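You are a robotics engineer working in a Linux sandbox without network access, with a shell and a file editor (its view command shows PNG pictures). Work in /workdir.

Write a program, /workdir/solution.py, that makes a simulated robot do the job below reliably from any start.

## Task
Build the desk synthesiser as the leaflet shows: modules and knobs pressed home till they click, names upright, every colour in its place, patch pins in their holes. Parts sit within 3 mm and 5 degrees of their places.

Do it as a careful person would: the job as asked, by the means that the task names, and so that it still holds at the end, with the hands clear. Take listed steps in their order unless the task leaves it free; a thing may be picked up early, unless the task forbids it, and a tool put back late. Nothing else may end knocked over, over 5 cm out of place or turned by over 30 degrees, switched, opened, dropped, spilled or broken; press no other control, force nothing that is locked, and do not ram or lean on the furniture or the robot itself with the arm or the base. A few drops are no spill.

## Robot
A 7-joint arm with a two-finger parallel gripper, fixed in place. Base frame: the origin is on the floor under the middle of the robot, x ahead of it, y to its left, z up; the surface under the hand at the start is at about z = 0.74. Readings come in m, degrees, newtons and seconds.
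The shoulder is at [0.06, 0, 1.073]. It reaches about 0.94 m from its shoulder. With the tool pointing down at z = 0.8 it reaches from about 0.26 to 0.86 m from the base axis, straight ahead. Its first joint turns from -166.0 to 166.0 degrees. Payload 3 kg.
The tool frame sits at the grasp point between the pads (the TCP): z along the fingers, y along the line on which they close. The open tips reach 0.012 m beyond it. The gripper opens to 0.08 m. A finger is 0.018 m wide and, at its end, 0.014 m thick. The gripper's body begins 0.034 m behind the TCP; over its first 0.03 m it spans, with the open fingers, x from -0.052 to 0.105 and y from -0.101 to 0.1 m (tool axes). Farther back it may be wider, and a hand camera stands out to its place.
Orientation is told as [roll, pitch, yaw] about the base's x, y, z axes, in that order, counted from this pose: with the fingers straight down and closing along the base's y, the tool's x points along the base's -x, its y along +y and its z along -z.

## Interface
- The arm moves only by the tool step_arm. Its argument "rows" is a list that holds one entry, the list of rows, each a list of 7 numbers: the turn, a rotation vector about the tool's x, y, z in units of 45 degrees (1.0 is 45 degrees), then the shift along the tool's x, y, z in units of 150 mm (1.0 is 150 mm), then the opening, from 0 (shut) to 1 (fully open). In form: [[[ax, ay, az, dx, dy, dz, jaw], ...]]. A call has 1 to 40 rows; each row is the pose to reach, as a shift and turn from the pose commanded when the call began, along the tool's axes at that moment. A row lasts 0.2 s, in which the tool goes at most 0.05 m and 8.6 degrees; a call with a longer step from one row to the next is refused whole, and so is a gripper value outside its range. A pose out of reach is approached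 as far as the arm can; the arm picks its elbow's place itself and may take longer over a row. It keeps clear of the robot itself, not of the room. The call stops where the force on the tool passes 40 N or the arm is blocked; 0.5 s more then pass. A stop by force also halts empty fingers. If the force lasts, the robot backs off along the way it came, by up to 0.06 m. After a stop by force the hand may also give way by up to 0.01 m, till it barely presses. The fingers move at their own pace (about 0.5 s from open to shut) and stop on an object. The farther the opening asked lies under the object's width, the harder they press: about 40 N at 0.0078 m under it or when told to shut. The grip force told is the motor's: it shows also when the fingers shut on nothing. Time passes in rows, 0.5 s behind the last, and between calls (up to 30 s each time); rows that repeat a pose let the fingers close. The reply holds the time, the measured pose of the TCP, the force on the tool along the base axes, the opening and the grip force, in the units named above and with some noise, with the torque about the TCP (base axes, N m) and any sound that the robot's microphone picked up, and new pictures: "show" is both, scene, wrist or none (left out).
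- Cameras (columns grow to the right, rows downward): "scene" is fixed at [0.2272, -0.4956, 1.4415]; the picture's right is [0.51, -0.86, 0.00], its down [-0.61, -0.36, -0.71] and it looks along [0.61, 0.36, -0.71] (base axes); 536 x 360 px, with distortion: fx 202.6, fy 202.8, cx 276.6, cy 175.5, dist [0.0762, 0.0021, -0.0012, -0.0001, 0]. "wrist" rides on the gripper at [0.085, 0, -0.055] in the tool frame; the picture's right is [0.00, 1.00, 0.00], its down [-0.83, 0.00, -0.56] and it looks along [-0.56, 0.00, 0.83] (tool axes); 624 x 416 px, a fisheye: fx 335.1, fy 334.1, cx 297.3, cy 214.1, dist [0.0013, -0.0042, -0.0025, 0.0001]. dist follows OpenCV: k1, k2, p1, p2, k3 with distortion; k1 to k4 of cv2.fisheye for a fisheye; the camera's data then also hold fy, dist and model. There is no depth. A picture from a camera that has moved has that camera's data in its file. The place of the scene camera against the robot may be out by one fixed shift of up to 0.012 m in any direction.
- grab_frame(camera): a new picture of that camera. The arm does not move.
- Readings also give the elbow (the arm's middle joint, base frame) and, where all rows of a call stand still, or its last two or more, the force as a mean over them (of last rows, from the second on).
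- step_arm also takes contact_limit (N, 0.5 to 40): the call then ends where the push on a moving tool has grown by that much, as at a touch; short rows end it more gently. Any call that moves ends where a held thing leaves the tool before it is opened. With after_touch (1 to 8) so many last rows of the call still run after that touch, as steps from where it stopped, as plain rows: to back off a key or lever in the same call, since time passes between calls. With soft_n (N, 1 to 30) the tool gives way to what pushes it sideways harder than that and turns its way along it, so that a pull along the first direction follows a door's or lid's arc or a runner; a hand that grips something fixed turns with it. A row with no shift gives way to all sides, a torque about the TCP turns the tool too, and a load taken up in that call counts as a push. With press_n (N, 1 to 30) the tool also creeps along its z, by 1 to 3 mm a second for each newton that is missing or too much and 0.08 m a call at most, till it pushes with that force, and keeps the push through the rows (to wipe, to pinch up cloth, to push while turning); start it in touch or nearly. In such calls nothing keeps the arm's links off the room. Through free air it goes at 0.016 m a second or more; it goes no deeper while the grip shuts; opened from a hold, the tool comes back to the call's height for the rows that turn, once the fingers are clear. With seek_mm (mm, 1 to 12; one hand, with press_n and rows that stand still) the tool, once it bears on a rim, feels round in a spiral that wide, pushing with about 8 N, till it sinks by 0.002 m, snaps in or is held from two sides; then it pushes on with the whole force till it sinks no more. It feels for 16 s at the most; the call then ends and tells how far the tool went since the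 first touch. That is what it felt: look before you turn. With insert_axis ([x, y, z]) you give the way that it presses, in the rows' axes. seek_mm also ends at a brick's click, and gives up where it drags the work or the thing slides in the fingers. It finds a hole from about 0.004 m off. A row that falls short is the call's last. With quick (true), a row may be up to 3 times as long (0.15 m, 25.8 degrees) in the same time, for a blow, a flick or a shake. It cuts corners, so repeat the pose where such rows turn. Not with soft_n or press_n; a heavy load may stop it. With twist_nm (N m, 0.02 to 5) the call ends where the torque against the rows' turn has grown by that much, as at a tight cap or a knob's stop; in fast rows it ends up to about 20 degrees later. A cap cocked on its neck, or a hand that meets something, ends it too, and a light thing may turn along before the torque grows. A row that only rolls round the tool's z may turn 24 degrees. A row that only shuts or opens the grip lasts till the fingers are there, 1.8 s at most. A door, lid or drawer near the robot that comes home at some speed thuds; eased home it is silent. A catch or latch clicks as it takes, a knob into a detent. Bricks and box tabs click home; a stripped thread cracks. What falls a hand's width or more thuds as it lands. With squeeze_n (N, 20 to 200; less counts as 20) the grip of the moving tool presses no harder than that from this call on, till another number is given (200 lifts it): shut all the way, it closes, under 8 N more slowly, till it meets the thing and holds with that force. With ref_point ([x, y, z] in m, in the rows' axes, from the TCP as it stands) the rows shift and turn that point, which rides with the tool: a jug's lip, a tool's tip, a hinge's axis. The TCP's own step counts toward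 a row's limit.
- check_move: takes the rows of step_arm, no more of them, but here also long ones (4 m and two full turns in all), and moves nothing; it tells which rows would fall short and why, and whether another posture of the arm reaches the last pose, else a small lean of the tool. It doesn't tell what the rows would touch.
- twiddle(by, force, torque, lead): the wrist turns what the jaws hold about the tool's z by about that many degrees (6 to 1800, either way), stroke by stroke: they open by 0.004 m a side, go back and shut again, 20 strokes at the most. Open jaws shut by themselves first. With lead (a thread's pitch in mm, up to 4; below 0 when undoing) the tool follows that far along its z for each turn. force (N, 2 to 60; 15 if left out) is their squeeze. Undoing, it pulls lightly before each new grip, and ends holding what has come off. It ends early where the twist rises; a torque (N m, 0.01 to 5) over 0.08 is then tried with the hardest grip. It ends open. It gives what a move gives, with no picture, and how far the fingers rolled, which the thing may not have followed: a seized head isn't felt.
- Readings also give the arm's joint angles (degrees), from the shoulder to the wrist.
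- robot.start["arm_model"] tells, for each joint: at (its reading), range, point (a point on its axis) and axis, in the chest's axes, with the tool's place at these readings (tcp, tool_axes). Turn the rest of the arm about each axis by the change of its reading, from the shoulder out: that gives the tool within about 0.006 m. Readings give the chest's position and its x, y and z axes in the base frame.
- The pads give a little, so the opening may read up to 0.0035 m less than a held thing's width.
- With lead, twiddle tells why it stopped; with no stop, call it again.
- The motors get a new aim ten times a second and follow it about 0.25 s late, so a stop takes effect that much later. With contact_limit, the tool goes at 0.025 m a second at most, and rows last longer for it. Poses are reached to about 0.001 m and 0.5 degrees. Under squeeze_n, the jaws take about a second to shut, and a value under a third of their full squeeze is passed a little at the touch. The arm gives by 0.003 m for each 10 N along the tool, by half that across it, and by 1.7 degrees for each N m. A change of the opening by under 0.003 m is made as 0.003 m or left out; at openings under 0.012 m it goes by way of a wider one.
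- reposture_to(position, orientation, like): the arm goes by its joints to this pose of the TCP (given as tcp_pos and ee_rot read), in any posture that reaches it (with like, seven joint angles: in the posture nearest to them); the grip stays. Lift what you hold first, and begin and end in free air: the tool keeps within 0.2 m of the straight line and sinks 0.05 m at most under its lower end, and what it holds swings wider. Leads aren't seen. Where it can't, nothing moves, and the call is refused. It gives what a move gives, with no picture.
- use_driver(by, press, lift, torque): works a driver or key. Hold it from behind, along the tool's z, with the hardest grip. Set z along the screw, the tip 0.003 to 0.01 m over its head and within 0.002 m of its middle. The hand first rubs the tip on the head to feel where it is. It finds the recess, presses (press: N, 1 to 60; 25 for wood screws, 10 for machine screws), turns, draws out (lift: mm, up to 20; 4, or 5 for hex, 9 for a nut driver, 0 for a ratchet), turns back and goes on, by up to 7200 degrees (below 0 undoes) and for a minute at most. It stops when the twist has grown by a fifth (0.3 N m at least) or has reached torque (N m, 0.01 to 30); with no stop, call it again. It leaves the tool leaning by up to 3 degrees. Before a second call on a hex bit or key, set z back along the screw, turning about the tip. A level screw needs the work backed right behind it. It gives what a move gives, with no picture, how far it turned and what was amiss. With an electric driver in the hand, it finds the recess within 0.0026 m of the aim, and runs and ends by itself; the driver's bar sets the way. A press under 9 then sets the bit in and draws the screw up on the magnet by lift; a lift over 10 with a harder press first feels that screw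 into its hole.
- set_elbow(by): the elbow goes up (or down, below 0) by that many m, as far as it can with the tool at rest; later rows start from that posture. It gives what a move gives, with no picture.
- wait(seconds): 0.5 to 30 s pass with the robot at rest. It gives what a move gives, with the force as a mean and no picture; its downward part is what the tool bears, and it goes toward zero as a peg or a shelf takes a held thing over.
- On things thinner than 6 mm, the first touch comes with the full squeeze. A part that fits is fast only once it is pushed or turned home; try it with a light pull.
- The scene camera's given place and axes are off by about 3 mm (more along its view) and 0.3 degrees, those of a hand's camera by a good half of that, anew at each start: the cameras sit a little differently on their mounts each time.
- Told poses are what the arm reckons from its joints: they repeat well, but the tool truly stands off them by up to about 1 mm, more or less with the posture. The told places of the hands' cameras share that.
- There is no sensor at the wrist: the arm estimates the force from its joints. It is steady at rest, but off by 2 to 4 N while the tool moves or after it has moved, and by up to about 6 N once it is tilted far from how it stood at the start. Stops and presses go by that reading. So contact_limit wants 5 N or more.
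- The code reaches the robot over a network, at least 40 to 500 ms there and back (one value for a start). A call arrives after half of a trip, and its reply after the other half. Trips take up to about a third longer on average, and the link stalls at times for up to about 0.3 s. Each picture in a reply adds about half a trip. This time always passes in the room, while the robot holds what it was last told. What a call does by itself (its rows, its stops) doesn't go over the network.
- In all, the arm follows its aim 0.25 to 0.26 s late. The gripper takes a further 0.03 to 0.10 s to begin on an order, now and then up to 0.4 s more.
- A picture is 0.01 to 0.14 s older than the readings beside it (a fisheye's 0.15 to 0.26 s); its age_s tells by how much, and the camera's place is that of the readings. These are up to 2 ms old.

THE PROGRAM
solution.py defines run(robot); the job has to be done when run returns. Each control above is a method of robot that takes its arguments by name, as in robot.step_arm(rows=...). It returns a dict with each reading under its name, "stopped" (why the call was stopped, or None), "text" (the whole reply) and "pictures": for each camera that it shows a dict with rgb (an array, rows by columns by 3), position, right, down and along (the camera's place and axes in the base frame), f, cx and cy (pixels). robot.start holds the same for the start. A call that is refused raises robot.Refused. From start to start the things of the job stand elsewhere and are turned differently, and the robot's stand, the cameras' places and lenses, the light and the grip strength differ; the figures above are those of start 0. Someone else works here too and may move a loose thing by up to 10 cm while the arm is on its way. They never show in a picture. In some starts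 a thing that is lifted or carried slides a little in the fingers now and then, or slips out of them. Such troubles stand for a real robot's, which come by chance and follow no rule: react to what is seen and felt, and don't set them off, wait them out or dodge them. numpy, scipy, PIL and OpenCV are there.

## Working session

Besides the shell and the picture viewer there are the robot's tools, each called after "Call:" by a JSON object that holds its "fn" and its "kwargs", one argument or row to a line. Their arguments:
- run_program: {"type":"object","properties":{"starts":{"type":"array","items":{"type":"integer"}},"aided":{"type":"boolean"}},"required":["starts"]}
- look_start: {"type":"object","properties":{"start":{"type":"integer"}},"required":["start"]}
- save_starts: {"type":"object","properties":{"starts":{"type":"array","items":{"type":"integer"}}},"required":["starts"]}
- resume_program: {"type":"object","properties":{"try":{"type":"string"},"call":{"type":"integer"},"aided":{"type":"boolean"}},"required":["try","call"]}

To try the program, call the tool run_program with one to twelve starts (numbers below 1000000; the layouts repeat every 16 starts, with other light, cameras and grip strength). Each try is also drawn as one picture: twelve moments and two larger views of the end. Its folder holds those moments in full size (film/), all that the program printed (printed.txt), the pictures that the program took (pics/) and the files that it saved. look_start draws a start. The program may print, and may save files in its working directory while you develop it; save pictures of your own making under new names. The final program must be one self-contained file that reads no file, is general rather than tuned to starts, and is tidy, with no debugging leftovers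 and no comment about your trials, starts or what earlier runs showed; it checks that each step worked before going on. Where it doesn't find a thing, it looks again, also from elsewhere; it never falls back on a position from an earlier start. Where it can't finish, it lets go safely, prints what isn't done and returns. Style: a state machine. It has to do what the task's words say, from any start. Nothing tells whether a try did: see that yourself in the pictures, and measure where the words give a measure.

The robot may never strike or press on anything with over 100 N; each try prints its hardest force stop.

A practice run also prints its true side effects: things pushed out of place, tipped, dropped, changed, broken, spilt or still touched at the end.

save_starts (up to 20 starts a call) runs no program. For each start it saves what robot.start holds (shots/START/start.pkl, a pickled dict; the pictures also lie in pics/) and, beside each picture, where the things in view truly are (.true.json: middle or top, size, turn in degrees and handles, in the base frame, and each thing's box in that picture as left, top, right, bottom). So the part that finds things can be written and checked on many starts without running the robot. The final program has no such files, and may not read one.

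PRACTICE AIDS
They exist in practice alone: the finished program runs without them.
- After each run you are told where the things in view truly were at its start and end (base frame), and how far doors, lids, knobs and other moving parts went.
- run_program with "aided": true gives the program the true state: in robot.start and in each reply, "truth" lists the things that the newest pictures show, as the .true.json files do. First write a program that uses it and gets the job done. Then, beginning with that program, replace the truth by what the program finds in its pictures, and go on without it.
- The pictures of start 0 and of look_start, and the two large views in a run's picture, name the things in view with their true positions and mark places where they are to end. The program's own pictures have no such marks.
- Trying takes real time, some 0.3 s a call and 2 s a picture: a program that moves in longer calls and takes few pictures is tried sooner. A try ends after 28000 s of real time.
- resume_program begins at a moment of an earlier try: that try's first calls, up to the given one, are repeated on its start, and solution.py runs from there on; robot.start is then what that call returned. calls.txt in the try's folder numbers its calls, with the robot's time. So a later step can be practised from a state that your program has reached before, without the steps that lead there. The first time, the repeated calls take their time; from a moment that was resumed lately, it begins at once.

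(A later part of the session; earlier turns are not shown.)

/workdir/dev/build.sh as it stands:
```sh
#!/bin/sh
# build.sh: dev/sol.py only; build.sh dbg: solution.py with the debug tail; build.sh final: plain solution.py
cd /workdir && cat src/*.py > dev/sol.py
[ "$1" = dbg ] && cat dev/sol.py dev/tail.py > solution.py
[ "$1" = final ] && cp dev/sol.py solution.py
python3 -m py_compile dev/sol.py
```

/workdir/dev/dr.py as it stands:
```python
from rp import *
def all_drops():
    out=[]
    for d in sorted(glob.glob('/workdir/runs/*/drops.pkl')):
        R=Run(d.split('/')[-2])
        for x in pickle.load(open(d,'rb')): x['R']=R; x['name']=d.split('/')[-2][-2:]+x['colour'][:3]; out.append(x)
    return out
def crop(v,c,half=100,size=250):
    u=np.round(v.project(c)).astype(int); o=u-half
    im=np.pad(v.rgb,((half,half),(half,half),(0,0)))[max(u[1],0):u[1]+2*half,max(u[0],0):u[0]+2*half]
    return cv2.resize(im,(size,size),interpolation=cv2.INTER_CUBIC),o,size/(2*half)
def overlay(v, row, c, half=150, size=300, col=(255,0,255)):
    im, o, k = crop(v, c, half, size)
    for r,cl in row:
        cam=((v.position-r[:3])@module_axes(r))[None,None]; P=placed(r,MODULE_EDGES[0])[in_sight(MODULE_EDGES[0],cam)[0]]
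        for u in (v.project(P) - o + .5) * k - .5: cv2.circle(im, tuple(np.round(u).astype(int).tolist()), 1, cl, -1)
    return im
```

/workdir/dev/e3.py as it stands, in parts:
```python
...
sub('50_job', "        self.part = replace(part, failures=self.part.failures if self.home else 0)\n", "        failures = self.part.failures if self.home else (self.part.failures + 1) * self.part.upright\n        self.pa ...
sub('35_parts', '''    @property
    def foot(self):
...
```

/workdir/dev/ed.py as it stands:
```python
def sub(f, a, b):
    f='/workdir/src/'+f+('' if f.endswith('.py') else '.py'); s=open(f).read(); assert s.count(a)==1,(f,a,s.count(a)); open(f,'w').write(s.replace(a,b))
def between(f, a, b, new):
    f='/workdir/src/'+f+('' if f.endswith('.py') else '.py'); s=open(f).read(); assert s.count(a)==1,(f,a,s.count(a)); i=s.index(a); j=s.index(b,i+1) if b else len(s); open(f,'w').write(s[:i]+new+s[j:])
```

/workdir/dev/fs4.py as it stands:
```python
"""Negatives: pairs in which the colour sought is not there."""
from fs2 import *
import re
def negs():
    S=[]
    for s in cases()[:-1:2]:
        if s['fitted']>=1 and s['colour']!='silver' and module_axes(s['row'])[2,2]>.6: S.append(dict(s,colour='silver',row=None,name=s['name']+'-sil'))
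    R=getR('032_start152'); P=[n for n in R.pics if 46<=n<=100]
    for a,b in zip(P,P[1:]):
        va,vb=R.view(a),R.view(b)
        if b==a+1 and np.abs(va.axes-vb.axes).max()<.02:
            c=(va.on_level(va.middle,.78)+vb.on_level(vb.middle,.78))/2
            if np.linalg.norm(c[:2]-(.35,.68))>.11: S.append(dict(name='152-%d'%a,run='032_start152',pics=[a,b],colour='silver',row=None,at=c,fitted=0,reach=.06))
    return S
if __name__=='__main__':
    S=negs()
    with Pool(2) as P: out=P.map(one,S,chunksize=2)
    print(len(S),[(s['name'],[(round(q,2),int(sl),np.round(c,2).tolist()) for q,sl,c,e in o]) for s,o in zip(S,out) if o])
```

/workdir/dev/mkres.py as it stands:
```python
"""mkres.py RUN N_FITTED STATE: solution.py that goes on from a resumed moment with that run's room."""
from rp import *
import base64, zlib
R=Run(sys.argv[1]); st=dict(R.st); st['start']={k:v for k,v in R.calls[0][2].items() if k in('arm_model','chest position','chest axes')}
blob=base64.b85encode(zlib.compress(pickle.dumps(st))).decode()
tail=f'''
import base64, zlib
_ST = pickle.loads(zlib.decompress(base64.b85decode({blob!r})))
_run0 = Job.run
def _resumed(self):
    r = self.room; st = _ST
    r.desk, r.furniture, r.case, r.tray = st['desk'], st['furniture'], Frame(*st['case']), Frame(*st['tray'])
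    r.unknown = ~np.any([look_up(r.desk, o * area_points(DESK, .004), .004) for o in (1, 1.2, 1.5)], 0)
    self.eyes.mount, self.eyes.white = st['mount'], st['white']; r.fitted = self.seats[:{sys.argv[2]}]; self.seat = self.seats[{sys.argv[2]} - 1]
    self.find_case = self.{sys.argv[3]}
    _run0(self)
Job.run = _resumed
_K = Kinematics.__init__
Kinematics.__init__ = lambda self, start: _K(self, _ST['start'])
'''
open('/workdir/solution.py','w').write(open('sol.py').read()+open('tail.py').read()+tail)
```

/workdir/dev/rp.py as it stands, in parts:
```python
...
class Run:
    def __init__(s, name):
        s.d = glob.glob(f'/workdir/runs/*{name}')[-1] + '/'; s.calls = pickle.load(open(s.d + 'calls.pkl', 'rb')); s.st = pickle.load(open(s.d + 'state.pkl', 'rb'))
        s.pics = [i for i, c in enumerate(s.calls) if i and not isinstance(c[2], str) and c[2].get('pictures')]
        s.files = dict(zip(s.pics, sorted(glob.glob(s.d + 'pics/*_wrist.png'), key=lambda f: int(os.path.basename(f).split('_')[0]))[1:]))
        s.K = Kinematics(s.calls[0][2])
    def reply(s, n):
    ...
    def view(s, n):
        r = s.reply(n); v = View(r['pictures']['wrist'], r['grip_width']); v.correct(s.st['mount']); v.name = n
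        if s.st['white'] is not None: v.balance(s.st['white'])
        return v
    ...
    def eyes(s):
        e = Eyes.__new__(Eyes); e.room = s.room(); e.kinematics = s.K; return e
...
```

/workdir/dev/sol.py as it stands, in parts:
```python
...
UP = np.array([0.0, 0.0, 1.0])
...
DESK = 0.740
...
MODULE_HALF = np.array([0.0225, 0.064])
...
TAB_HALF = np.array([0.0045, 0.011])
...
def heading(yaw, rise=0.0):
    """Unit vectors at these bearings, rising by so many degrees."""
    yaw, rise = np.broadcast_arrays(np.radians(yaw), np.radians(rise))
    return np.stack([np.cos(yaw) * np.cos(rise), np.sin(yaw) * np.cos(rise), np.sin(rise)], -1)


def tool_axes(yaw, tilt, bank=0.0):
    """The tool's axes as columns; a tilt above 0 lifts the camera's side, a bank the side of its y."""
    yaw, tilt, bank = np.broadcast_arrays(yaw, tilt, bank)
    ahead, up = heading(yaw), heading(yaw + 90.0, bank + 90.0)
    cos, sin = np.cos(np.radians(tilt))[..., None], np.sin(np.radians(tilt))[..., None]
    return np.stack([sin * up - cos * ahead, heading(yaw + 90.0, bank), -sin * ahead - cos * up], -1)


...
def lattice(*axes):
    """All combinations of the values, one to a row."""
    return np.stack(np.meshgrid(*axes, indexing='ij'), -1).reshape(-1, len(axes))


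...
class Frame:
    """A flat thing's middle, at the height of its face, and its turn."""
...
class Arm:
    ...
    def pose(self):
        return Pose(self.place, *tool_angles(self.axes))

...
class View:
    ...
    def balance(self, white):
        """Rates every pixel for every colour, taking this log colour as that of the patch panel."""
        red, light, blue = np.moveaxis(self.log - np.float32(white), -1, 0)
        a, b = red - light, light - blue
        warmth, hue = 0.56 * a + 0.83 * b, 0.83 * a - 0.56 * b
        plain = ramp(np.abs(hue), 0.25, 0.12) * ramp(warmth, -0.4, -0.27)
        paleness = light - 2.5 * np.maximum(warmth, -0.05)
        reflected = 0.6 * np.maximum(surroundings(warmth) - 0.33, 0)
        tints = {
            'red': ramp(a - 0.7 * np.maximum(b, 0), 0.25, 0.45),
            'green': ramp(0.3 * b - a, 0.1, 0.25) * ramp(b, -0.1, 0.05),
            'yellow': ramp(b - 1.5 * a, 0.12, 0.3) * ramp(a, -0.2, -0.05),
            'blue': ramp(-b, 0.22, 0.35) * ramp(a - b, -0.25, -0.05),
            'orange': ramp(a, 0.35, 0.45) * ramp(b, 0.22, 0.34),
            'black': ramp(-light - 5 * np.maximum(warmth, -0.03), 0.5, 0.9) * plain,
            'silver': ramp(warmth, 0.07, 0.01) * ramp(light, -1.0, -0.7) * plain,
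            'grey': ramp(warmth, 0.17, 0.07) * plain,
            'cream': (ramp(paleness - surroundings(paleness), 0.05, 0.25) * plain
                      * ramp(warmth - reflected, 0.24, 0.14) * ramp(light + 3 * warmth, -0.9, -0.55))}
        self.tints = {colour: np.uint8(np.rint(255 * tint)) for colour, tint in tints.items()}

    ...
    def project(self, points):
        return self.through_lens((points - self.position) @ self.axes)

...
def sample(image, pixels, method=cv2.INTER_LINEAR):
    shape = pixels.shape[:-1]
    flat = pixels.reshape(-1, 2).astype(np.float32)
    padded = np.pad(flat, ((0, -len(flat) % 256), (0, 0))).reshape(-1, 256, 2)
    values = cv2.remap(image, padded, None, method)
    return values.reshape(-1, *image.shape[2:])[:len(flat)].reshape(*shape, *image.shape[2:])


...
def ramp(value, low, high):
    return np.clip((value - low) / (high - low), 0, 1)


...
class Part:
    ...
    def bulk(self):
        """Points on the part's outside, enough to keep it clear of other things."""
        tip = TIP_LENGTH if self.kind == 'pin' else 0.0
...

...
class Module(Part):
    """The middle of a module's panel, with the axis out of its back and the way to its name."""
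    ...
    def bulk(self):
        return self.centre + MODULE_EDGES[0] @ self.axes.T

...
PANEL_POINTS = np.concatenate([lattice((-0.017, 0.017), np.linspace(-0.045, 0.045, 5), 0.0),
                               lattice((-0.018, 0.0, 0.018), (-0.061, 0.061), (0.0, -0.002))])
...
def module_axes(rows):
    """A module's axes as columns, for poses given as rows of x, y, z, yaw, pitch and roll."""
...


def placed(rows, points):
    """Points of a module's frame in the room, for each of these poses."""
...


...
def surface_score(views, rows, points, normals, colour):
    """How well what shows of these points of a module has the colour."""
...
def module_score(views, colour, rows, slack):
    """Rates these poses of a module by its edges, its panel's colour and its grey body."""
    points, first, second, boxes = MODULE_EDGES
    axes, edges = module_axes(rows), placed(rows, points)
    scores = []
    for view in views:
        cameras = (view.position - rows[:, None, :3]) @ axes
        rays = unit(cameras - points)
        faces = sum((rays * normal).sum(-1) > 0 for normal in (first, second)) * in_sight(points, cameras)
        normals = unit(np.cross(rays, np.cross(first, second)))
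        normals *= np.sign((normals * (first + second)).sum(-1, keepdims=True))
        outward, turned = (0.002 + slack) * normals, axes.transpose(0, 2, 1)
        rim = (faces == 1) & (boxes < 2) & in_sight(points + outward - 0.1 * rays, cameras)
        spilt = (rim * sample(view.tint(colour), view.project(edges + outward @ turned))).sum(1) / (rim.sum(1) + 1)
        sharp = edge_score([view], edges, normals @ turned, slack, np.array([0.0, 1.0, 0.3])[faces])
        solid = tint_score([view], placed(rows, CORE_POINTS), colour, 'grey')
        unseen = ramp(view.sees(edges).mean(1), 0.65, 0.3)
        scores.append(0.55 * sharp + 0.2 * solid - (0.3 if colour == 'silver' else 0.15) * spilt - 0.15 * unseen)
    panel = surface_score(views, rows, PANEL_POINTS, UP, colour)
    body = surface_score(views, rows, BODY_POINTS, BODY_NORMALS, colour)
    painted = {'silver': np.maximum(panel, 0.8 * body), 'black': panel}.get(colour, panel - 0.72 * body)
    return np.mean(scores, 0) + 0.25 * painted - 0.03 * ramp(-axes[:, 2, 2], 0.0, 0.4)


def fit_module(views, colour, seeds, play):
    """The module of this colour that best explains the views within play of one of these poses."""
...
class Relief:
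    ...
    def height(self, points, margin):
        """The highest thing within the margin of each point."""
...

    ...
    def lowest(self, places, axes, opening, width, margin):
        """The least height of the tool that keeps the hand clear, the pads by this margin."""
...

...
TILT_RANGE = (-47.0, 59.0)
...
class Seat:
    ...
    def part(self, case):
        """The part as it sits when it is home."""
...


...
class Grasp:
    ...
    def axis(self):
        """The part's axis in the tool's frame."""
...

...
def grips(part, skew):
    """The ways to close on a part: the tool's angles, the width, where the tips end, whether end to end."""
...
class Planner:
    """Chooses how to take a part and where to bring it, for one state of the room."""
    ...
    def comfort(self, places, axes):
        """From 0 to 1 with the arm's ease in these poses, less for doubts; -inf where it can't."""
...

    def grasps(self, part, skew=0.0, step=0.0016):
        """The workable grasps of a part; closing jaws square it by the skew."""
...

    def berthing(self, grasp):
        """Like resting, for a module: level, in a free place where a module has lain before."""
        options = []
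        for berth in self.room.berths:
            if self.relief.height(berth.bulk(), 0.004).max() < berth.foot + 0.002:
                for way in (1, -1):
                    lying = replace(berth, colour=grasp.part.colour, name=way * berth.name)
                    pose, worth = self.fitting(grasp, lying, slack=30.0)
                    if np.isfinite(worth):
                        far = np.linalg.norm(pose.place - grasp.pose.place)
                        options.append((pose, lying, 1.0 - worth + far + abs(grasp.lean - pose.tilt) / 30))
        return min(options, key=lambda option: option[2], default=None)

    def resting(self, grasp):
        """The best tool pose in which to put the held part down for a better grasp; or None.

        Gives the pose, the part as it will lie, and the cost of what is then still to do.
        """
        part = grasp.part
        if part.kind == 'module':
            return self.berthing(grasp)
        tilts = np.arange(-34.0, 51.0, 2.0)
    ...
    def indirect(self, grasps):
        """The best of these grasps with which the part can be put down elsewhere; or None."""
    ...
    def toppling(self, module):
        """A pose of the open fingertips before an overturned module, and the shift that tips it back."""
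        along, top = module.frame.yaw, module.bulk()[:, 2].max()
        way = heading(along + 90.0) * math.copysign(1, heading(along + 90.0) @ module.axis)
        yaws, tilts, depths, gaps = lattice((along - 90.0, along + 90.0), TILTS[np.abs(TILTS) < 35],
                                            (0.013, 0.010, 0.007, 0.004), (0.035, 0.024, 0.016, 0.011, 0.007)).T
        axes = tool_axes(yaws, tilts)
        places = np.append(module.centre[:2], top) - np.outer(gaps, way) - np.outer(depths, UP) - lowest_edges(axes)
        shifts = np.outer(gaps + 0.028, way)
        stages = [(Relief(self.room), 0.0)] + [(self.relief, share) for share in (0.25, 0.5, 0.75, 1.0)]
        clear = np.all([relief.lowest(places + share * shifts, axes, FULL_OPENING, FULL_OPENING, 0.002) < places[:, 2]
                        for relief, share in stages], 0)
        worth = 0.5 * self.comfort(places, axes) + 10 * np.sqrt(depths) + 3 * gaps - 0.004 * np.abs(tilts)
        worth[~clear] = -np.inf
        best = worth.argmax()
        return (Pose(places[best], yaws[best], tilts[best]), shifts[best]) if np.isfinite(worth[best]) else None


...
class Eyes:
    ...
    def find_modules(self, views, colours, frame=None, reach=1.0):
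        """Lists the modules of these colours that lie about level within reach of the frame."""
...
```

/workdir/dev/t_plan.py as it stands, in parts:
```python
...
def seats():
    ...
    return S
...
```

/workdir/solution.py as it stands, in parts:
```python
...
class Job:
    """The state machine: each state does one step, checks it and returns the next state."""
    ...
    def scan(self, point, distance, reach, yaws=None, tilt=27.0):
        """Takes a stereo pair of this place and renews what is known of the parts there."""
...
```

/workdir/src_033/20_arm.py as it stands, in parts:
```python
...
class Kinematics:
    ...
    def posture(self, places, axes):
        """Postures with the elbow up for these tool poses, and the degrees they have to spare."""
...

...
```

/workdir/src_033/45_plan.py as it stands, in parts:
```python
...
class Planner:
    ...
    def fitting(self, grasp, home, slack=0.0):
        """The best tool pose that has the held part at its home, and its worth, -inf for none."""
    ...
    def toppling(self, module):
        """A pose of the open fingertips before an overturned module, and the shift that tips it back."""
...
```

```bash
cd /workdir; sed -n 1,22p runs/034_start152/log.txt | cut -c1-190; grep -n -A4 "^grip \[output" runs/034_start152/log.txt | cut -c1-170 | head -24; tail -42 runs/034_start152/log.txt | grep -v "^choose\|cpu" | cut -c1-170
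```

```text
    #1 step n5  PIC t151 [0.3135, 0.726, 0.9214] F[-0.2, -0.7, -1.5] w0.0799  
    #2 step n5  PIC t153 [0.3616, 0.5987, 0.919] F[-0.8, 0.4, -0.5] w0.0799  
choose [oscillator module try 0]
  part silver module [0.3497 0.6825 0.7709] ax[ 0.6  -0.79 -0.11] q0.54 f0 slant 84 yaw -143
inspect [oscillator module try 0]
    #3 step n29  PIC t172 [0.2981, 0.6297, 0.8939] F[-0.2, -0.1, -1.1] w0.0799  
    #4 set_ n0  t173 [0.2978, 0.6297, 0.8941] F[0.5, 0.8, -1.5] w0.0799  out of reach, approached as far as the arm can: row 1
    #5 step n1  PIC t174 [0.2978, 0.6298, 0.8941] F[0.5, 0.7, -1.5] w0.0799  
    #6 step n4  PIC t176 [0.3029, 0.7394, 0.8928] F[0.7, 0.2, -1.6] w0.0799  
  part silver module [0.3497 0.6825 0.768 ] ax[ 0.6  -0.79 -0.11] q0.50 f0 slant 84 yaw 37
  cpu 11
plan [oscillator module try 1]
nudge [oscillator module try 1]
    #7 step n21  t192 [0.3285, 0.7107, 0.8068] F[-0.3, 0.1, -0.2] w0.0799  
    #8 step n9 contact_limit=6.0 t194 [0.3288, 0.7104, 0.7891] F[0.1, 0.5, -0.6] w0.0799  
    #9 step n22 contact_limit=15.0 t199 [0.3667, 0.6611, 0.7898] F[-1.9, 3.8, 0.3] w0.0799  
    #10 step n3  t201 [0.3665, 0.6595, 0.8192] F[-1.0, -0.2, -0.9] w0.0799  
inspect [oscillator module try 1]
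    #11 step n19  PIC t205 [0.3162, 0.6054, 0.8913] F[0.0, 1.1, -2.0] w0.0799  
    #12 step n4  PIC t207 [0.323, 0.7149, 0.8909] F[-1.3, -0.7, -0.8] w0.0799  
  part silver module [0.3687 0.6573 0.768 ] ax[ 0.6  -0.79 -0.11] q0.50 f0 slant 84 yaw 37
  cpu 11
312:grip [output module try 1]
313-    #179 step n39  t1028 [0.4434, 0.5882, 0.807] F[-0.7, -0.3, -1.0] w0.0194  stops so far: 2, the hardest at 40 N
314-    #180 step n4 contact_limit=8.0 t1030 [0.4438, 0.5884, 0.797] F[0.4, 0.6, 1.6] w0.0194 stopped in row 4: the force on the tool changed by as much as was asked; the
315-    #181 step n3  t1031 [0.4431, 0.5879, 0.826] F[0.2, -0.7, -1.6] w0.0194  stops so far: 2, the hardest at 40 N
316-inspect [output module try 1]
--
324:grip [output module try 2]
325-    #186 step n20  t1046 [0.4423, 0.5886, 0.8108] F[0.2, 0.7, 0.2] w0.0191  stops so far: 2, the hardest at 40 N
326-    #187 step n5 contact_limit=8.0 t1047 [0.4424, 0.5892, 0.7977] F[-0.4, -0.6, 0.5] w0.0191 stopped in row 5: the force on the tool changed by as much as was asked; 
327-    #188 step n3  t1049 [0.4421, 0.5883, 0.8278] F[-0.6, 0.7, -0.6] w0.0191  stops so far: 2, the hardest at 40 N
328-inspect [output module try 2]
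--
336:grip [output module try 3]
337-    #193 step n10  t1064 [0.4419, 0.5864, 0.8103] F[-0.3, 1.9, -0.1] w0.0187  stops so far: 2, the hardest at 40 N
338-    #194 step n4 contact_limit=8.0 t1065 [0.4424, 0.5867, 0.7979] F[-0.9, -0.9, 1.6] w0.0187 stopped in row 4: the force on the tool changed by as much as was asked; 
339-    #195 step n3  t1067 [0.4414, 0.5867, 0.8271] F[0.1, 0.5, -2.2] w0.0187  stops so far: 2, the hardest at 40 N
340-inspect [output module try 3]
--
346:grip [output module try 4]
347-    #198 step n12  t1078 [0.4438, 0.5888, 0.8116] F[0.3, 0.1, -1.2] w0.0187  stops so far: 2, the hardest at 40 N
348-    #199 step n4 contact_limit=8.0 t1079 [0.4427, 0.5893, 0.7995] F[0.4, 0.5, -1.5] w0.0187 stopped in row 4: the force on the tool changed by as much as was asked; t
349-    #200 step n3  t1080 [0.4426, 0.5888, 0.8299] F[0.7, 0.1, -1.1] w0.0187  stops so far: 2, the hardest at 40 N
350-inspect [output module try 4]
--
inspect [oscillator module try 7]
    #277 step n14  PIC t1399 [0.3458, 0.6704, 0.8934] F[0.6, 0.9, -0.2] w0.0799  stops so far: 2, the hardest at 40 N
    #278 step n4  PIC t1401 [0.2434, 0.7104, 0.8933] F[1.3, 0.0, -2.1] w0.0799  stops so far: 2, the hardest at 40 N
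  part silver module [0.3107 0.7379 0.7705] ax[ 0.64 -0.76 -0.13] q0.53 f0 slant 83 yaw 41
plan [oscillator module try 8]
nudge [oscillator module try 8]
    #279 step n12  t1414 [0.2847, 0.7681, 0.8151] F[0.7, 1.0, -1.1] w0.0799  stops so far: 2, the hardest at 40 N
    #280 step n9 contact_limit=6.0 t1417 [0.2848, 0.7689, 0.7982] F[0.2, 0.5, -1.6] w0.0799  stops so far: 2, the hardest at 40 N
    #281 step n22 contact_limit=15.0 t1422 [0.3255, 0.7208, 0.7984] F[0.3, 1.9, -0.7] w0.0799  stops so far: 2, the hardest at 40 N
    #282 step n3  t1424 [0.3252, 0.7209, 0.8275] F[1.0, 0.6, -1.1] w0.0799  stops so far: 2, the hardest at 40 N
inspect [oscillator module try 8]
    #283 step n15  PIC t1427 [0.3161, 0.642, 0.8938] F[0.8, 0.9, -0.9] w0.0799  stops so far: 2, the hardest at 40 N
    #284 step n4  PIC t1429 [0.2608, 0.7369, 0.8929] F[0.6, 0.0, -1.8] w0.0799  stops so far: 2, the hardest at 40 N
  part silver module [0.3406 0.7051 0.7737] ax[-0. -0. -1.] q0.67 f0 slant 0 yaw 41
plan [oscillator module try 9]
  grasp [0.3406 0.7051 0.7887] yaw -139 tilt 0 bank 0 open 0.019 c[0.    0.    0.015] lean -0 v2.57 -> [0.5373 0.5245 0.782 ]
grip [oscillator module try 9]
    #285 step n29  t1438 [0.3404, 0.7042, 0.8095] F[1.2, -0.1, -1.0] w0.0191  stops so far: 2, the hardest at 40 N
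    #286 step n5 contact_limit=8.0 t1440 [0.3408, 0.7053, 0.7887] F[0.6, 0.5, -1.8] w0.0191  stops so far: 2, the hardest at 40 N
    #287 step n3  t1441 [0.341, 0.7054, 0.7882] F[-0.8, -0.1, -2.0] w0.0088  stops so far: 2, the hardest at 40 N
    #288 step n2  t1442 [0.3406, 0.7049, 0.8068] F[0.4, -0.6, -2.9] w0.0088  stops so far: 2, the hardest at 40 N
insert [oscillator module try 9]
    #289 step n12  t1445 [0.5388, 0.5247, 0.8294] F[1.5, 0.4, -1.6] w0.0088  stops so far: 2, the hardest at 40 N
    #290 step n7 contact_limit=8.0 t1447 [0.5386, 0.5252, 0.821] F[0.5, 0.9, -1.1] w0.0088 stopped in row 4: the force on the tool changed by as much as was asked; the co
    #291 step n3 press_n=10.0 seek_mm=5 t1453 [0.537, 0.5276, 0.7972] F[2.0, 0.5, -1.6] w0.0088 stopped in row 3: it sank and bears again, or is held from two sides; the 
    #292 step n6 press_n=28.0 t1455 [0.537, 0.5276, 0.795] F[-7.8, -10.2, 26.6] w0.0088  heard: snap | stops so far: 2, the hardest at 40 N
    #293 step n1  t1456 [0.537, 0.5276, 0.795] F[-5.3, -7.5, 19.1] w0.0088  stops so far: 2, the hardest at 40 N
    #294 step n2  t1457 [0.5374, 0.5283, 0.7954] F[1.0, -0.2, 1.3] w0.0161  stops so far: 2, the hardest at 40 N
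    #295 step n3  t1459 [0.5363, 0.5277, 0.8193] F[2.0, 0.0, -0.3] w0.0158  stops so far: 2, the hardest at 40 N
  held off[-0.0005 -0.     -0.0005]
check [oscillator module try 9]
    #296 step n27  PIC t1465 [0.508, 0.3662, 0.9407] F[0.8, 1.1, 0.3] w0.0801  stops so far: 2, the hardest at 40 N
  case [  0.4935   0.391    0.78   252.5998] mount [-0.     -0.0014 -0.0013 -0.0024 -0.     -0.0017]
  part silver module [0.3406 0.7051 0.7737] ax[-0. -0. -1.] q0.67 f0 slant 0 yaw 41
review [oscillator module try 9]
    #297 step n3  PIC t1466 [0.4913, 0.318, 0.9405] F[-0.9, 1.0, -0.7] w0.0801  stops so far: 2, the hardest at 40 N
    #298 step n4  PIC t1468 [0.5206, 0.4136, 0.9404] F[-1.3, 1.7, -0.3] w0.0801  stops so far: 2, the hardest at 40 N
finish [oscillator module try 9]
    #299 step n2  t1470 [0.5207, 0.4135, 0.9403] F[-1.3, 1.9, -0.7] w0.0801  stops so far: 2, the hardest at 40 N
    #300 step n3  t1471 [0.5205, 0.4136, 0.9897] F[-0.9, 1.6, -0.9] w0.0801  stops so far: 2, the hardest at 40 N
```

View /workdir/runs/034_start152/film.png

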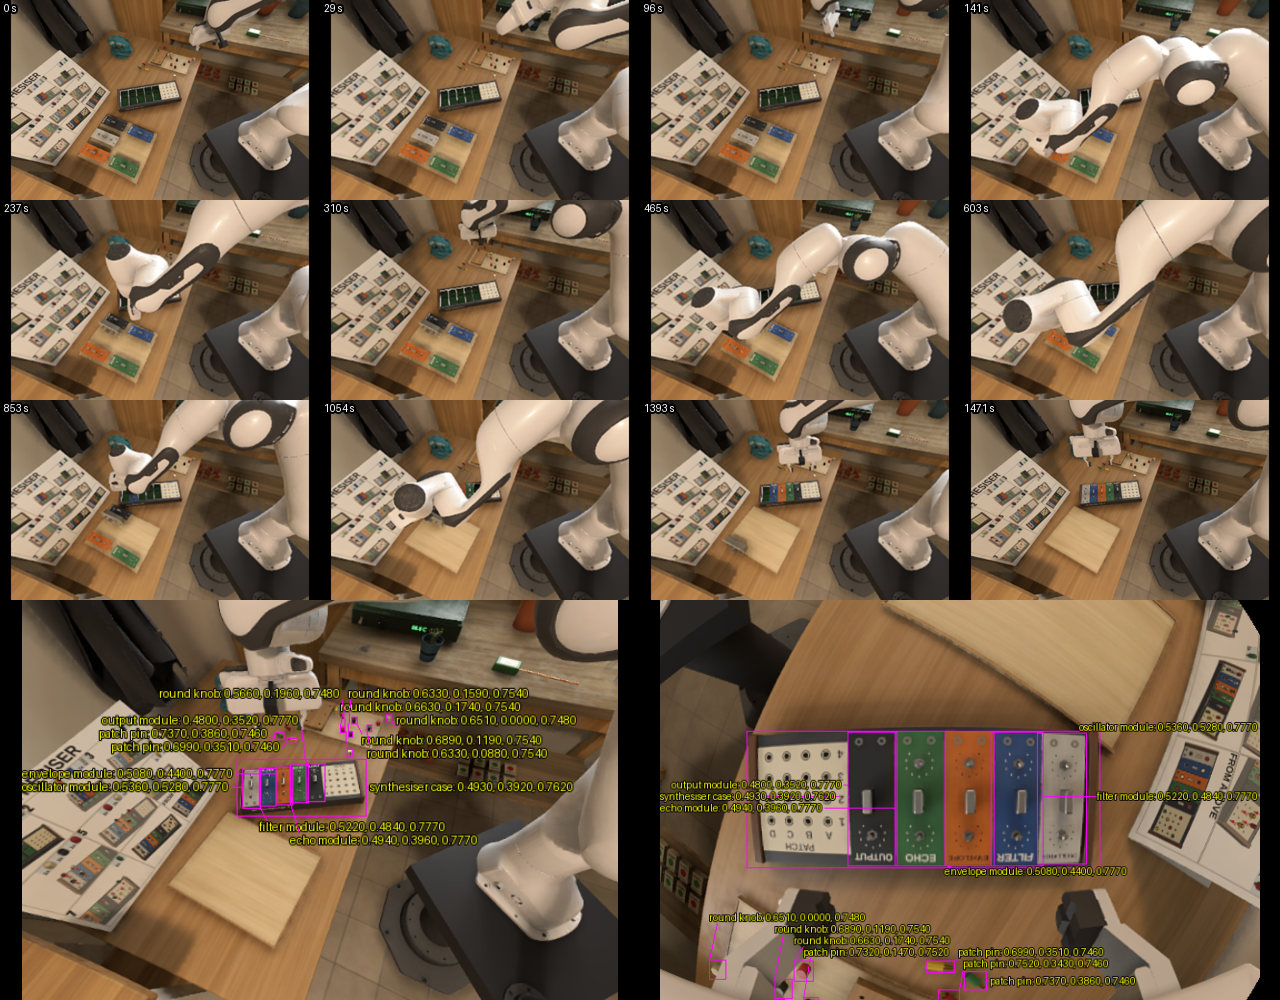

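```bash
cd /workdir/dev; cat > a.py <<'E'
from dr import *
R=Run('034_start152'); R0=Run('032_start152')
print(R.pics[:8], len(glob.glob(R.d+'pics/*_wrist.png')), len(R.pics))
F=sorted(glob.glob(R.d+'pics/*_wrist.png'), key=lambda f:int(os.path.basename(f).split('_')[0])); print([os.path.basename(f) for f in F[:4]+F[-2:]])
R.files=dict(zip(R.pics,F[-len(R.pics):]))
R.K=R0.K
room=R0.room(); e=R0.eyes(); e.room=room
e.find_modules([R.view(1),R.view(2)],['blue','orange','green','black'],Frame(.353,.668,DESK,0),.23)
print([(p.colour,round(p.quality,2)) for p in room.loose])
g=np.array([0.3506, 0.6824, 0.7735, -52.9, 1.2, -82.1])
m=fit_module([R.view(5),R.view(6)],'silver',g,.002); print(m.row,m.quality)
room.loose.append(m)
room.berths=[Module('module','silver',np.array([.3359,.6822,.7761]),-UP,name=heading(44.))]
P=Planner(R0.K,room,m); G=sorted(P.grasps(m),key=lambda g:-g.value); print(len(G),[round(x.value,2) for x in G[:5]])
b=P.indirect(G); print(b and (b.pose,b.value,b.lean)); print(b and P.resting(b))
ims=[]
for n in (5,6,11,12):
    v=R.view(n); c=m.centre if n<10 else np.array([.37,.658,.77])
    a,_,_=crop(v,c,150,300); v2=R.view(n); v2.rgb=np.dstack([v.tints['silver'],v.tints['grey'],v.tints['black']]); b,_,_=crop(v2,c,150,300)
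    ims.append(np.vstack([overlay(v,[(m.row,(255,0,255))] if n<10 else [],c,150,300),b]))
cv2.imwrite('/workdir/v/a.png',np.hstack(ims)[...,::-1])
E
sed -i 's/s.K = Kinematics(s.calls\[0\]\[2\])/s.K = Kinematics(s.calls[0][2]) if "arm_model" in s.calls[0][2] else None/' rp.py; OMP_NUM_THREADS=1 python a.py
```

```text
[1, 2, 3, 5, 6, 11, 12, 13] 148 148
['058_wrist.png', '059_wrist.png', '060_wrist.png', '063_wrist.png', '388_wrist.png', '389_wrist.png']
[('black', 0.7)]
[  0.3498   0.6824   0.7678 -52.8172   0.7985 -83.5029] 0.4892890510798191
36 [np.float64(1.22), np.float64(1.2), np.float64(1.18), np.float64(1.16), np.float64(1.15)]
None
None
```

View /workdir/v/a.png

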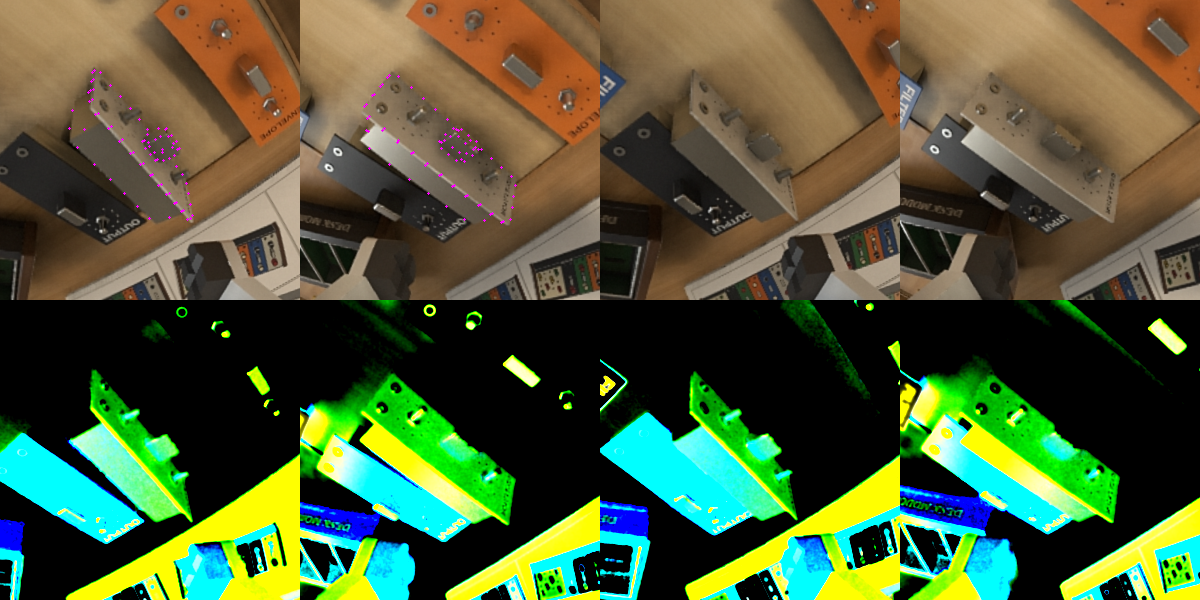

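```bash
cd /workdir; sed -n 1,20p src/45_plan.py; sed -n 152,183p src/45_plan.py; cd dev; cat > a.py <<'E'
from dr import *
R0=Run('032_start152')
room=R0.room()
def M(c,x,y,z): return Module('module',c,np.array([x,y,z]),-UP,.7,name=heading(44.))
room.loose=[M('black',.3888,.6281,.7759),M('blue',.2818,.5235,.7749),M('green',.1778,.6312,.7723),M('orange',.2835,.7354,.776)]
A=module_axes(np.array([0.3498,0.6824,0.7678,-52.8,0.8,-83.5])); m=Module('module','silver',np.array([0.3498,0.6824,0.7678]),-A[:,2],.5,name=A[:,1])
room.loose.append(m)
room.berths=[M('silver',.3359,.6822,.7761)]
P=Planner(R0.K,room,m); G=sorted(P.grasps(m),key=lambda g:-g.value)
print(len(G), sorted({(round(g.pose.yaw),round(g.pose.tilt),round(g.lean)) for g in G}))
b=room.berths[0]; print(P.relief.height(b.bulk(),.004).max(), b.foot)
seen=set()
for g in G:
    k=(round(g.pose.yaw),round(g.pose.tilt))
    if k in seen: continue
    seen.add(k); print(k,round(g.value,2),[ (round(p.tilt),round(w,2)) for p,w in (P.fitting(g,replace(b,name=way*b.name),slack=30.) for way in (1,-1))])
print(P.toppling(m))
E
OMP_NUM_THREADS=1 python a.py
```

```text
# ---------------------------------------------------------------------------------- planning

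TILTS = np.array([-32, -24, -16, -8, 0, 8, 16, 24, 32, 40, 45, 50], float)
TILT_RANGE = (-47.0, 59.0)
LEAST_HOLD = 0.15
SPARE_DEGREES = 7.0
PIN_SHORTFALL = 0.004


@dataclass(eq=False)
class Seat:
    """A place in the case's frame and the part that belongs there."""
    name: str
    kind: str
    colour: str
    x: float
    y: float
    base: 'Seat' = None
    def fitting(self, grasp, home, slack=0.0):
        """The best tool pose that has the held part at its home, and its worth, -inf for none."""
        tilt = np.clip(grasp.lean, *TILT_RANGE)
        if abs(grasp.axis[1]) > 0.2 or abs(grasp.lean - tilt) > slack:
            return None, -np.inf
        yaws = self.room.case.yaw + np.arange(0.0, 360.0, 15.0)
        if home.kind == 'module':
            name = tool_axes(0.0, grasp.lean) @ (grasp.part.name @ grasp.pose.axes)
            yaws = np.array([home.frame.yaw - bearing(name)])
        axes = tool_axes(yaws, tilt)
        places = home.centre - axes @ grasp.centre
        tight, roomy = (places[:, 2] - self.relief.lowest(places, axes, grasp.width + play, grasp.width, margin)
                        for play, margin in ((0.005, 0.002), (0.008, 0.004)))
        allowed = PIN_SHORTFALL if home.kind == 'pin' else 0.0
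        places[:, 2] -= np.clip(tight, -allowed, 0.0)
        worth = 0.5 * self.comfort(places, axes) + 0.5 * ramp(roomy, -0.006, 0.002)
        worth = np.where(tight >= -allowed, worth - 0.0002 * np.abs(wrap(yaws - grasp.pose.yaw)), -np.inf)
        best = worth.argmax()
        return Pose(places[best], yaws[best], tilt), worth[best]

    def direct(self, grasps, home):
        """The best grasp with which the part can go straight home, and the tool's pose there."""
        best, best_value, worths = (None, None), -np.inf, {}
        for grasp in grasps:
            hang = (round(grasp.pose.yaw) if home.kind == 'module' else 0, round(grasp.lean),
                    *np.round(grasp.centre / 0.001))
            if grasp.value + worths.get(hang, 1.0) > best_value:
                pose, worths[hang] = self.fitting(grasp, home)
                if grasp.value + worths[hang] > best_value:
                    best, best_value = (grasp, pose), grasp.value + worths[hang]
        return best

36 [(-233, 0, -84), (-233, 8, -76), (-233, 16, -68)]
0.74 0.7488
(-233, 16) 1.22 [(-47, np.float64(-inf)), (-47, np.float64(-inf))]
(-233, 8) 1.18 [(-47, np.float64(-inf)), (-47, np.float64(-inf))]Traceback (most recent call last):
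  File "/workdir/dev/a.py", line 16, in <module>
    seen.add(k); print(k,round(g.value,2),[ (round(p.tilt),round(w,2)) for p,w in (P.fitting(g,replace(b,name=way*b.name),slack=30.) for way in (1,-1))])
                                                   ^^^^^^
AttributeError: 'NoneType' object has no attribute 'tilt'
```

```bash
cd /workdir/dev; python - <<'E'
s=open('a.py').read(); s=s[:s.index('seen=set()')]
open('sc152.py','w').write(s.replace('print(','(lambda *a:0)('))
open('a.py','w').write('''from sc152 import *
for angles,width,base,endwise in grips(m,0):
    print(width,endwise,np.round(angles).tolist())
    axes=tool_axes(*angles.T); places=np.tile(m.centre-.010*m.axis+.004*UP,(len(axes),1))
    j,sp=R0.K.posture(places,axes)
    print(' spare',np.round(sp),'comfort',np.round(P.comfort(places,axes),2),'lowest',np.round(1000*(P.relief.lowest(places,axes,width+.005,width,.001)-places[:,2])))
print(P.toppling(m))
''')
E
OMP_NUM_THREADS=1 python a.py; sed -n '/def posture(/,/def follow/p' ../src/20_arm.py
```

```text
0.022 True [[-53.0, -32.0, 1.0], [-53.0, -24.0, 1.0], [-53.0, -16.0, 1.0], [-53.0, -8.0, 1.0], [-53.0, 0.0, 1.0]]
 spare [-1. -1. -1. -1.  0.] comfort [-inf -inf -inf -inf -inf] lowest [-10. -13. -18. -19. -20.]
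0.022 True [[-233.0, 0.0, -1.0], [-233.0, 8.0, -1.0], [-233.0, 16.0, -1.0], [-233.0, 24.0, -1.0], [-233.0, 32.0, -1.0], [-233.0, 40.0, -1.0], [-233.0, 45.0, -1.0], [-233.0, 50.0, -1.0]]
 spare [39. 32. 24. 11. -1. -1. -1. -1.] comfort [1.   1.   1.   0.54 -inf -inf -inf -inf] lowest [-20. -19. -18.   1.  10.  20.  26.  32.]
(Pose(place=array([0.3286, 0.7103, 0.79  ]), yaw=np.float64(127.2), tilt=np.float64(0.0), bank=0.0), array([ 0.0381, -0.0502, -0.    ]))
    def posture(self, places, axes):
        """Postures with the elbow up for these tool poses, and the degrees they have to spare."""
        seeds = np.tile([0.0, 25.0, 0.0, 110.0, 0.0, 45.0, 0.0], (len(places), 1))
        seeds[:, 0], seeds[:, 6] = self.azimuth(places), self.roll(places, tool_angles(axes)[0])
        return self.solve(places, axes, np.clip(np.radians(seeds), *self.limits))

    def posture_for(self, pose):
        return self.posture(pose.place[None], pose.axes[None])[0][0]

    def follow(self, joints, poses):
```

```bash
cd /workdir/dev; cat > a.py <<'E'
from ed import *
sub('45_plan','''    def fitting(self, grasp, home, slack=0.0):
        """The best tool pose that has the held part at its home, and its worth, -inf for none."""
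        tilt = np.clip(grasp.lean, *TILT_RANGE)
        if abs(grasp.axis[1]) > 0.2 or abs(grasp.lean - tilt) > slack:
''','''    def fitting(self, grasp, home, slant=0.0):
        """The best tool pose that has the held part at its home, at this slant, and its worth, -inf for none."""
        tilt = grasp.lean - math.copysign(slant, grasp.lean)
        if abs(grasp.axis[1]) > 0.2 or not TILT_RANGE[0] <= tilt <= TILT_RANGE[1]:
''')
between('45_plan','    def berthing','    def resting','''    def berthing(self, grasp):
        """Like resting, for a module: in a free place where one has lain before, level enough to fall flat."""
        free = [berth for berth in self.room.berths if self.relief.height(berth.bulk(), 0.004).max() < berth.foot + 0.002]
        options = []
        for berth, way, slant in itertools.product(free, (1, -1), (0.0, 10.0, 20.0, 30.0, 40.0)):
            lying = replace(berth, colour=grasp.part.colour, name=way * berth.name)
            pose, worth = self.fitting(grasp, replace(lying, centre=lying.centre + 0.00015 * slant * UP), slant)
            if np.isfinite(worth):
                options.append((pose, lying, 1.0 - worth + np.linalg.norm(pose.place - grasp.pose.place) + slant / 30))
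        return min(options, key=lambda option: option[2], default=None)

''')
sub('45_plan','''        yaws, tilts, depths, gaps = lattice((along - 90.0''','''        landing = module.centre + lattice((0.03, 0.045, 0.06), (-0.05, -0.025, 0.0, 0.025, 0.05)) @ (way, heading(along))
        if self.relief.height(landing, 0.002).max() > module.foot + 0.012:
            return None
        yaws, tilts, depths, gaps = lattice((along - 90.0''')
sub('35_parts','''    painted = {'silver': np.maximum(panel, 0.8 * body), 'black': panel}.get(colour, panel - 0.72 * body)
''','''    if colour == 'silver':
        mirroring = ramp(axes[:, 2, 2], 0.7, 0.4) * surface_score(views, rows, PANEL_POINTS, UP, 'dull')
        painted = np.max([panel, 0.8 * body, mirroring], 0)
    else:
        painted = panel - 0.72 * (colour != 'black') * body
''')
sub('30_view','''            'grey': ramp(warmth, 0.17, 0.07) * plain,
''','''            'dull': ramp(warmth, 0.19, 0.1) * ramp(light, -1.2, -0.9) * plain,
            'grey': ramp(warmth, 0.17, 0.07) * plain,
''')
E
python a.py; cd ..; sh dev/build.sh; awk 'length>120' src/*.py; cd dev; cat > a.py <<'E'
from sc152 import *
b=P.indirect(G); print(b and (b.pose,b.value,b.lean)); print(b and P.resting(b)); print(P.toppling(m))
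R=Run('034_start152'); F=sorted(glob.glob(R.d+'pics/*_wrist.png'), key=lambda f:int(os.path.basename(f).split('_')[0])); R.files=dict(zip(R.pics,F))
for a,b,row in ((5,6,m.row),(11,12,m.row+(.02,-.024,0,0,0,0))):
    vs=[R.view(a),R.view(b)]; f=fit_module(vs,'silver',row,.003); print(f.row,f.quality)
    for v in vs:
        px=v.project(placed(f.row,PANEL_POINTS[:10])); r,l,bl=(sample(v.log,px)-R.st['white']).T; print('  warmth',np.round(.56*(r-l)+.83*(l-bl),2),'light',np.round(l,1))
E
OMP_NUM_THREADS=1 python a.py
```

```text
        free = [berth for berth in self.room.berths if self.relief.height(berth.bulk(), 0.004).max() < berth.foot + 0.002]
        landing = module.centre + lattice((0.03, 0.045, 0.06), (-0.05, -0.025, 0.0, 0.025, 0.05)) @ (way, heading(along))
(Pose(place=array([0.3406, 0.6943, 0.776 ]), yaw=np.float64(-232.8), tilt=np.float64(16.0), bank=np.float64(-0.800000000000016)), np.float64(1.2151046079636636), -67.5)
(Pose(place=array([0.3342, 0.6839, 0.7976]), yaw=np.float64(134.0), tilt=-37.5, bank=0.0), Module(kind='module', colour='silver', centre=array([0.3359, 0.6822, 0.7761]), axis=array([-0., -0., -1.]), quality=0.7, way_known=False, failures=0, name=array([0.7193, 0.6947, 0.    ])), np.float64(1.0261829002405238))
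None
[  0.3496   0.6822   0.768  -52.8182   0.7144 -83.81  ] 0.5760641861585964
  warmth [0.11 0.01 0.1  0.03 0.12 0.09 0.09 0.08 0.08 0.1 ] light [-0.6 -0.8 -0.8 -0.9 -0.7 -0.4 -0.4 -0.5 -0.4 -0.4]
  warmth [0.08 0.07 0.05 0.1  0.21 0.09 0.07 0.08 0.08 0.08] light [-0.6 -0.7 -0.6 -1.1 -0.7 -0.4 -0.4 -0.5 -0.5 -0.5]
[  0.3713   0.6596   0.7688 -50.2251   1.8371 -84.0034] 0.5767439060889242
  warmth [0.11 0.   0.11 0.01 0.12 0.1  0.09 0.08 0.08 0.09] light [-0.7 -0.8 -1.  -0.9 -0.9 -0.5 -0.5 -0.5 -0.5 -0.5]
  warmth [0.09 0.08 0.13 0.1  0.15 0.1  0.08 0.07 0.09 0.08] light [-0.7 -0.7 -0.7 -1.1 -0.8 -0.4 -0.4 -0.6 -0.5 -0.5]
```

```bash
cd /workdir/dev; cat > a.py <<'E'
from ed import *
between('45_plan','        free = [berth for berth','''        return min(options, key=lambda option: option[2], default=None)''','''        overhang = 0.75 * MODULE_HALF[int(grasp.width < 2 * TAB_HALF[1])]
        options = []
        for berth in self.room.berths:
            if self.relief.height(berth.bulk(), 0.004).max() < berth.foot + 0.002:
                for way, slant in itertools.product((1, -1), (0.0, 10.0, 20.0, 30.0, 40.0)):
                    lying = replace(berth, colour=grasp.part.colour, name=way * berth.name)
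                    on_edge = replace(lying, centre=lying.centre + overhang * math.sin(math.radians(slant)) * UP)
                    pose, worth = self.fitting(grasp, on_edge, slant)
                    if np.isfinite(worth):
                        far = np.linalg.norm(pose.place - grasp.pose.place)
                        options.append((pose, lying, 1.0 - worth + far + slant / 30))
''')
sub('45_plan','''        landing = module.centre + lattice((0.03, 0.045, 0.06), (-0.05, -0.025, 0.0, 0.025, 0.05)) @ (way, heading(along))
''','''        landing = module.centre + lattice((0.03, 0.045, 0.06), np.linspace(-0.05, 0.05, 5)) @ (way, heading(along))
''')
sub('45_plan','''"""A pose of the open fingertips before an overturned module, and the shift that tips it back."""''','''"""A pose of the open fingertips before an overturned module, and the shift that tips it onto free ground."""''')
E
python a.py; cd ..; sh dev/build.sh; awk 'length>120' src/*.py; cd dev; (time OMP_NUM_THREADS=1 python fs2.py s4;  OMP_NUM_THREADS=1 python fs4.py) 2>&1 | grep -v "^user\|^sys"
```

```text
<class 'int'> 1
50oraa OK  slant 83 [(0.61, 82, [1, 2, 3])]
50grea BAD slant 135 []
50greb OK  slant 135 [(0.59, 131, [1, 4, 1])]
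50blaa OK  slant 12 [(0.67, 12, [4, 2, 2]), (0.55, 15, [192, 27, 16])]
51oraa OK  slant 13 [(0.61, 11, [1, 2, 2])]
52orab OK  slant 30 [(0.51, 29, [1, 2, 1])]
52blaa BAD slant 0 [(0.62, 86, [76, 87, 52])]
53oraa OK  slant 83 [(0.57, 84, [1, 1, 1])]
53orab OK  slant 83 [(0.61, 82, [0, 1, 1])]
56sila BAD slant 77 [(0.63, 67, [10, 9, 9])]
56silb OK  slant 77 [(0.61, 76, [1, 1, 0])]
57blaa OK  slant 0 [(0.61, 0, [1, 1, 1])]
152 OK  slant 82 [(0.61, 84, [2, 2, 1])]
46 49

real	3m25.106s
25 [('48blaa-sil', [(0.59, 166, [0.37, 0.53, 0.77])]), ('50blaa-sil', [(0.59, 42, [0.49, 0.4, 0.84])]), ('52oraa-sil', [(0.53, 113, [0.46, 0.4, 0.81])]), ('52blaa-sil', [(0.65, 130, [0.51, 0.36, 0.84])]), ('57blaa-sil', [(0.5, 38, [0.57, -0.08, 0.84])]), ('152-46', [(0.5, 15, [0.49, 0.77, 0.79])]), ('152-58', [(0.52, 136, [0.48, 0.75, 0.77])]), ('152-72', [(0.51, 29, [0.47, 0.74, 0.79])]), ('152-88', [(0.5, 28, [0.48, 0.75, 0.78])])]
```

```bash
cd /workdir/dev; python mkres.py 032_start152 0 resumed; cat >> ../solution.py <<'E'
def _st(self):
    self.seats = self.seats[:5]; self.seat = self.seats[0]
    M = lambda c, x, y, z: Module('module', c, np.array([x, y, z]), -UP, .7, True, name=heading(44.))
    self.room.loose = [M('black',.3888,.6281,.7759), M('blue',.2818,.5235,.7749), M('green',.1778,.6312,.7723), M('orange',.2835,.7354,.776)]
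    self.room.berths = [M('silver',.3359,.6822,.7761)]
    under = np.array([.353, .668, DESK]); self.lost_at = [under]
    self.scan(under, 0.27, 0.17)
    return self.choose
Job.resumed = _st
E
```

```text
(no output)
```

Call:
{"fn": "resume_program", "kwargs": {
  "try": "032_start152",
  "call": 41
}}

```text
start 152: the program ran to its end; ended at 414 s after 89 calls; force stops 2, the hardest at 40 N; side effects: none; picture: runs/035_start152/film.png
truly, at the start (base frame, m): synthesiser case middle [0.481, 0.405, 0.762], turned -102.0 degrees; patch pin middle [0.752, 0.343, 0.746], turned 115.0 degrees; patch pin middle [0.732, 0.147, 0.752], turned -94.0 degrees; patch pin middle [0.759, 0.157, 0.752], turned -121.0 degrees; patch pin middle [0.699, 0.351, 0.746], turned -28.0 degrees; patch pin middle [0.82, 0.205, 0.764], turned -45.0 degrees; patch pin middle [0.737, 0.386, 0.746], turned -63.0 degrees; oscillator module middle [0.335, 0.683, 0.769], turned -46.0 degrees; filter module middle [0.28, 0.525, 0.769], turned -46.0 degrees; envelope module middle [0.283, 0.737, 0.769], turned -46.0 degrees; echo module middle [0.175, 0.632, 0.769], turned -46.0 degrees; output module middle [0.387, 0.629, 0.769], turned -46.0 degrees; round knob middle [0.663, 0.174, 0.754], turned 69.0 degrees; round knob middle [0.689, 0.119, 0.754], turned 99.0 degrees; round knob middle [0.651, 0.0, 0.748], turned 97.0 degrees; round knob middle [0.633, 0.159, 0.754], turned 45.0 degrees
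truly, at the end (base frame, m): synthesiser case middle [0.481, 0.405, 0.762], turned -102.0 degrees; patch pin middle [0.752, 0.343, 0.746], turned 115.0 degrees; patch pin middle [0.732, 0.147, 0.752], turned -94.0 degrees; patch pin middle [0.699, 0.351, 0.746], turned -28.0 degrees; patch pin middle [0.737, 0.386, 0.746], turned -63.0 degrees; oscillator module middle [0.511, 0.543, 0.777], turned -102.0 degrees; filter module middle [0.501, 0.499, 0.777], turned -102.0 degrees; envelope module middle [0.491, 0.454, 0.777], turned -102.0 degrees; echo module middle [0.481, 0.409, 0.777], turned -102.0 degrees; output module middle [0.472, 0.364, 0.777], turned -102.0 degrees; round knob middle [0.663, 0.174, 0.754], turned 69.0 degrees; round knob middle [0.689, 0.119, 0.754], turned 99.0 degrees; round knob middle [0.651, 0.0, 0.748], turned 97.0 degrees; round knob middle [0.633, 0.159, 0.754], turned 45.0 degrees; round knob middle [0.633, 0.088, 0.754], turned 45.0 degrees; round knob middle [0.566, 0.196, 0.748], turned 135.0 degrees
fitted 5 calls 90 real 426 MB 272 pops 0
```

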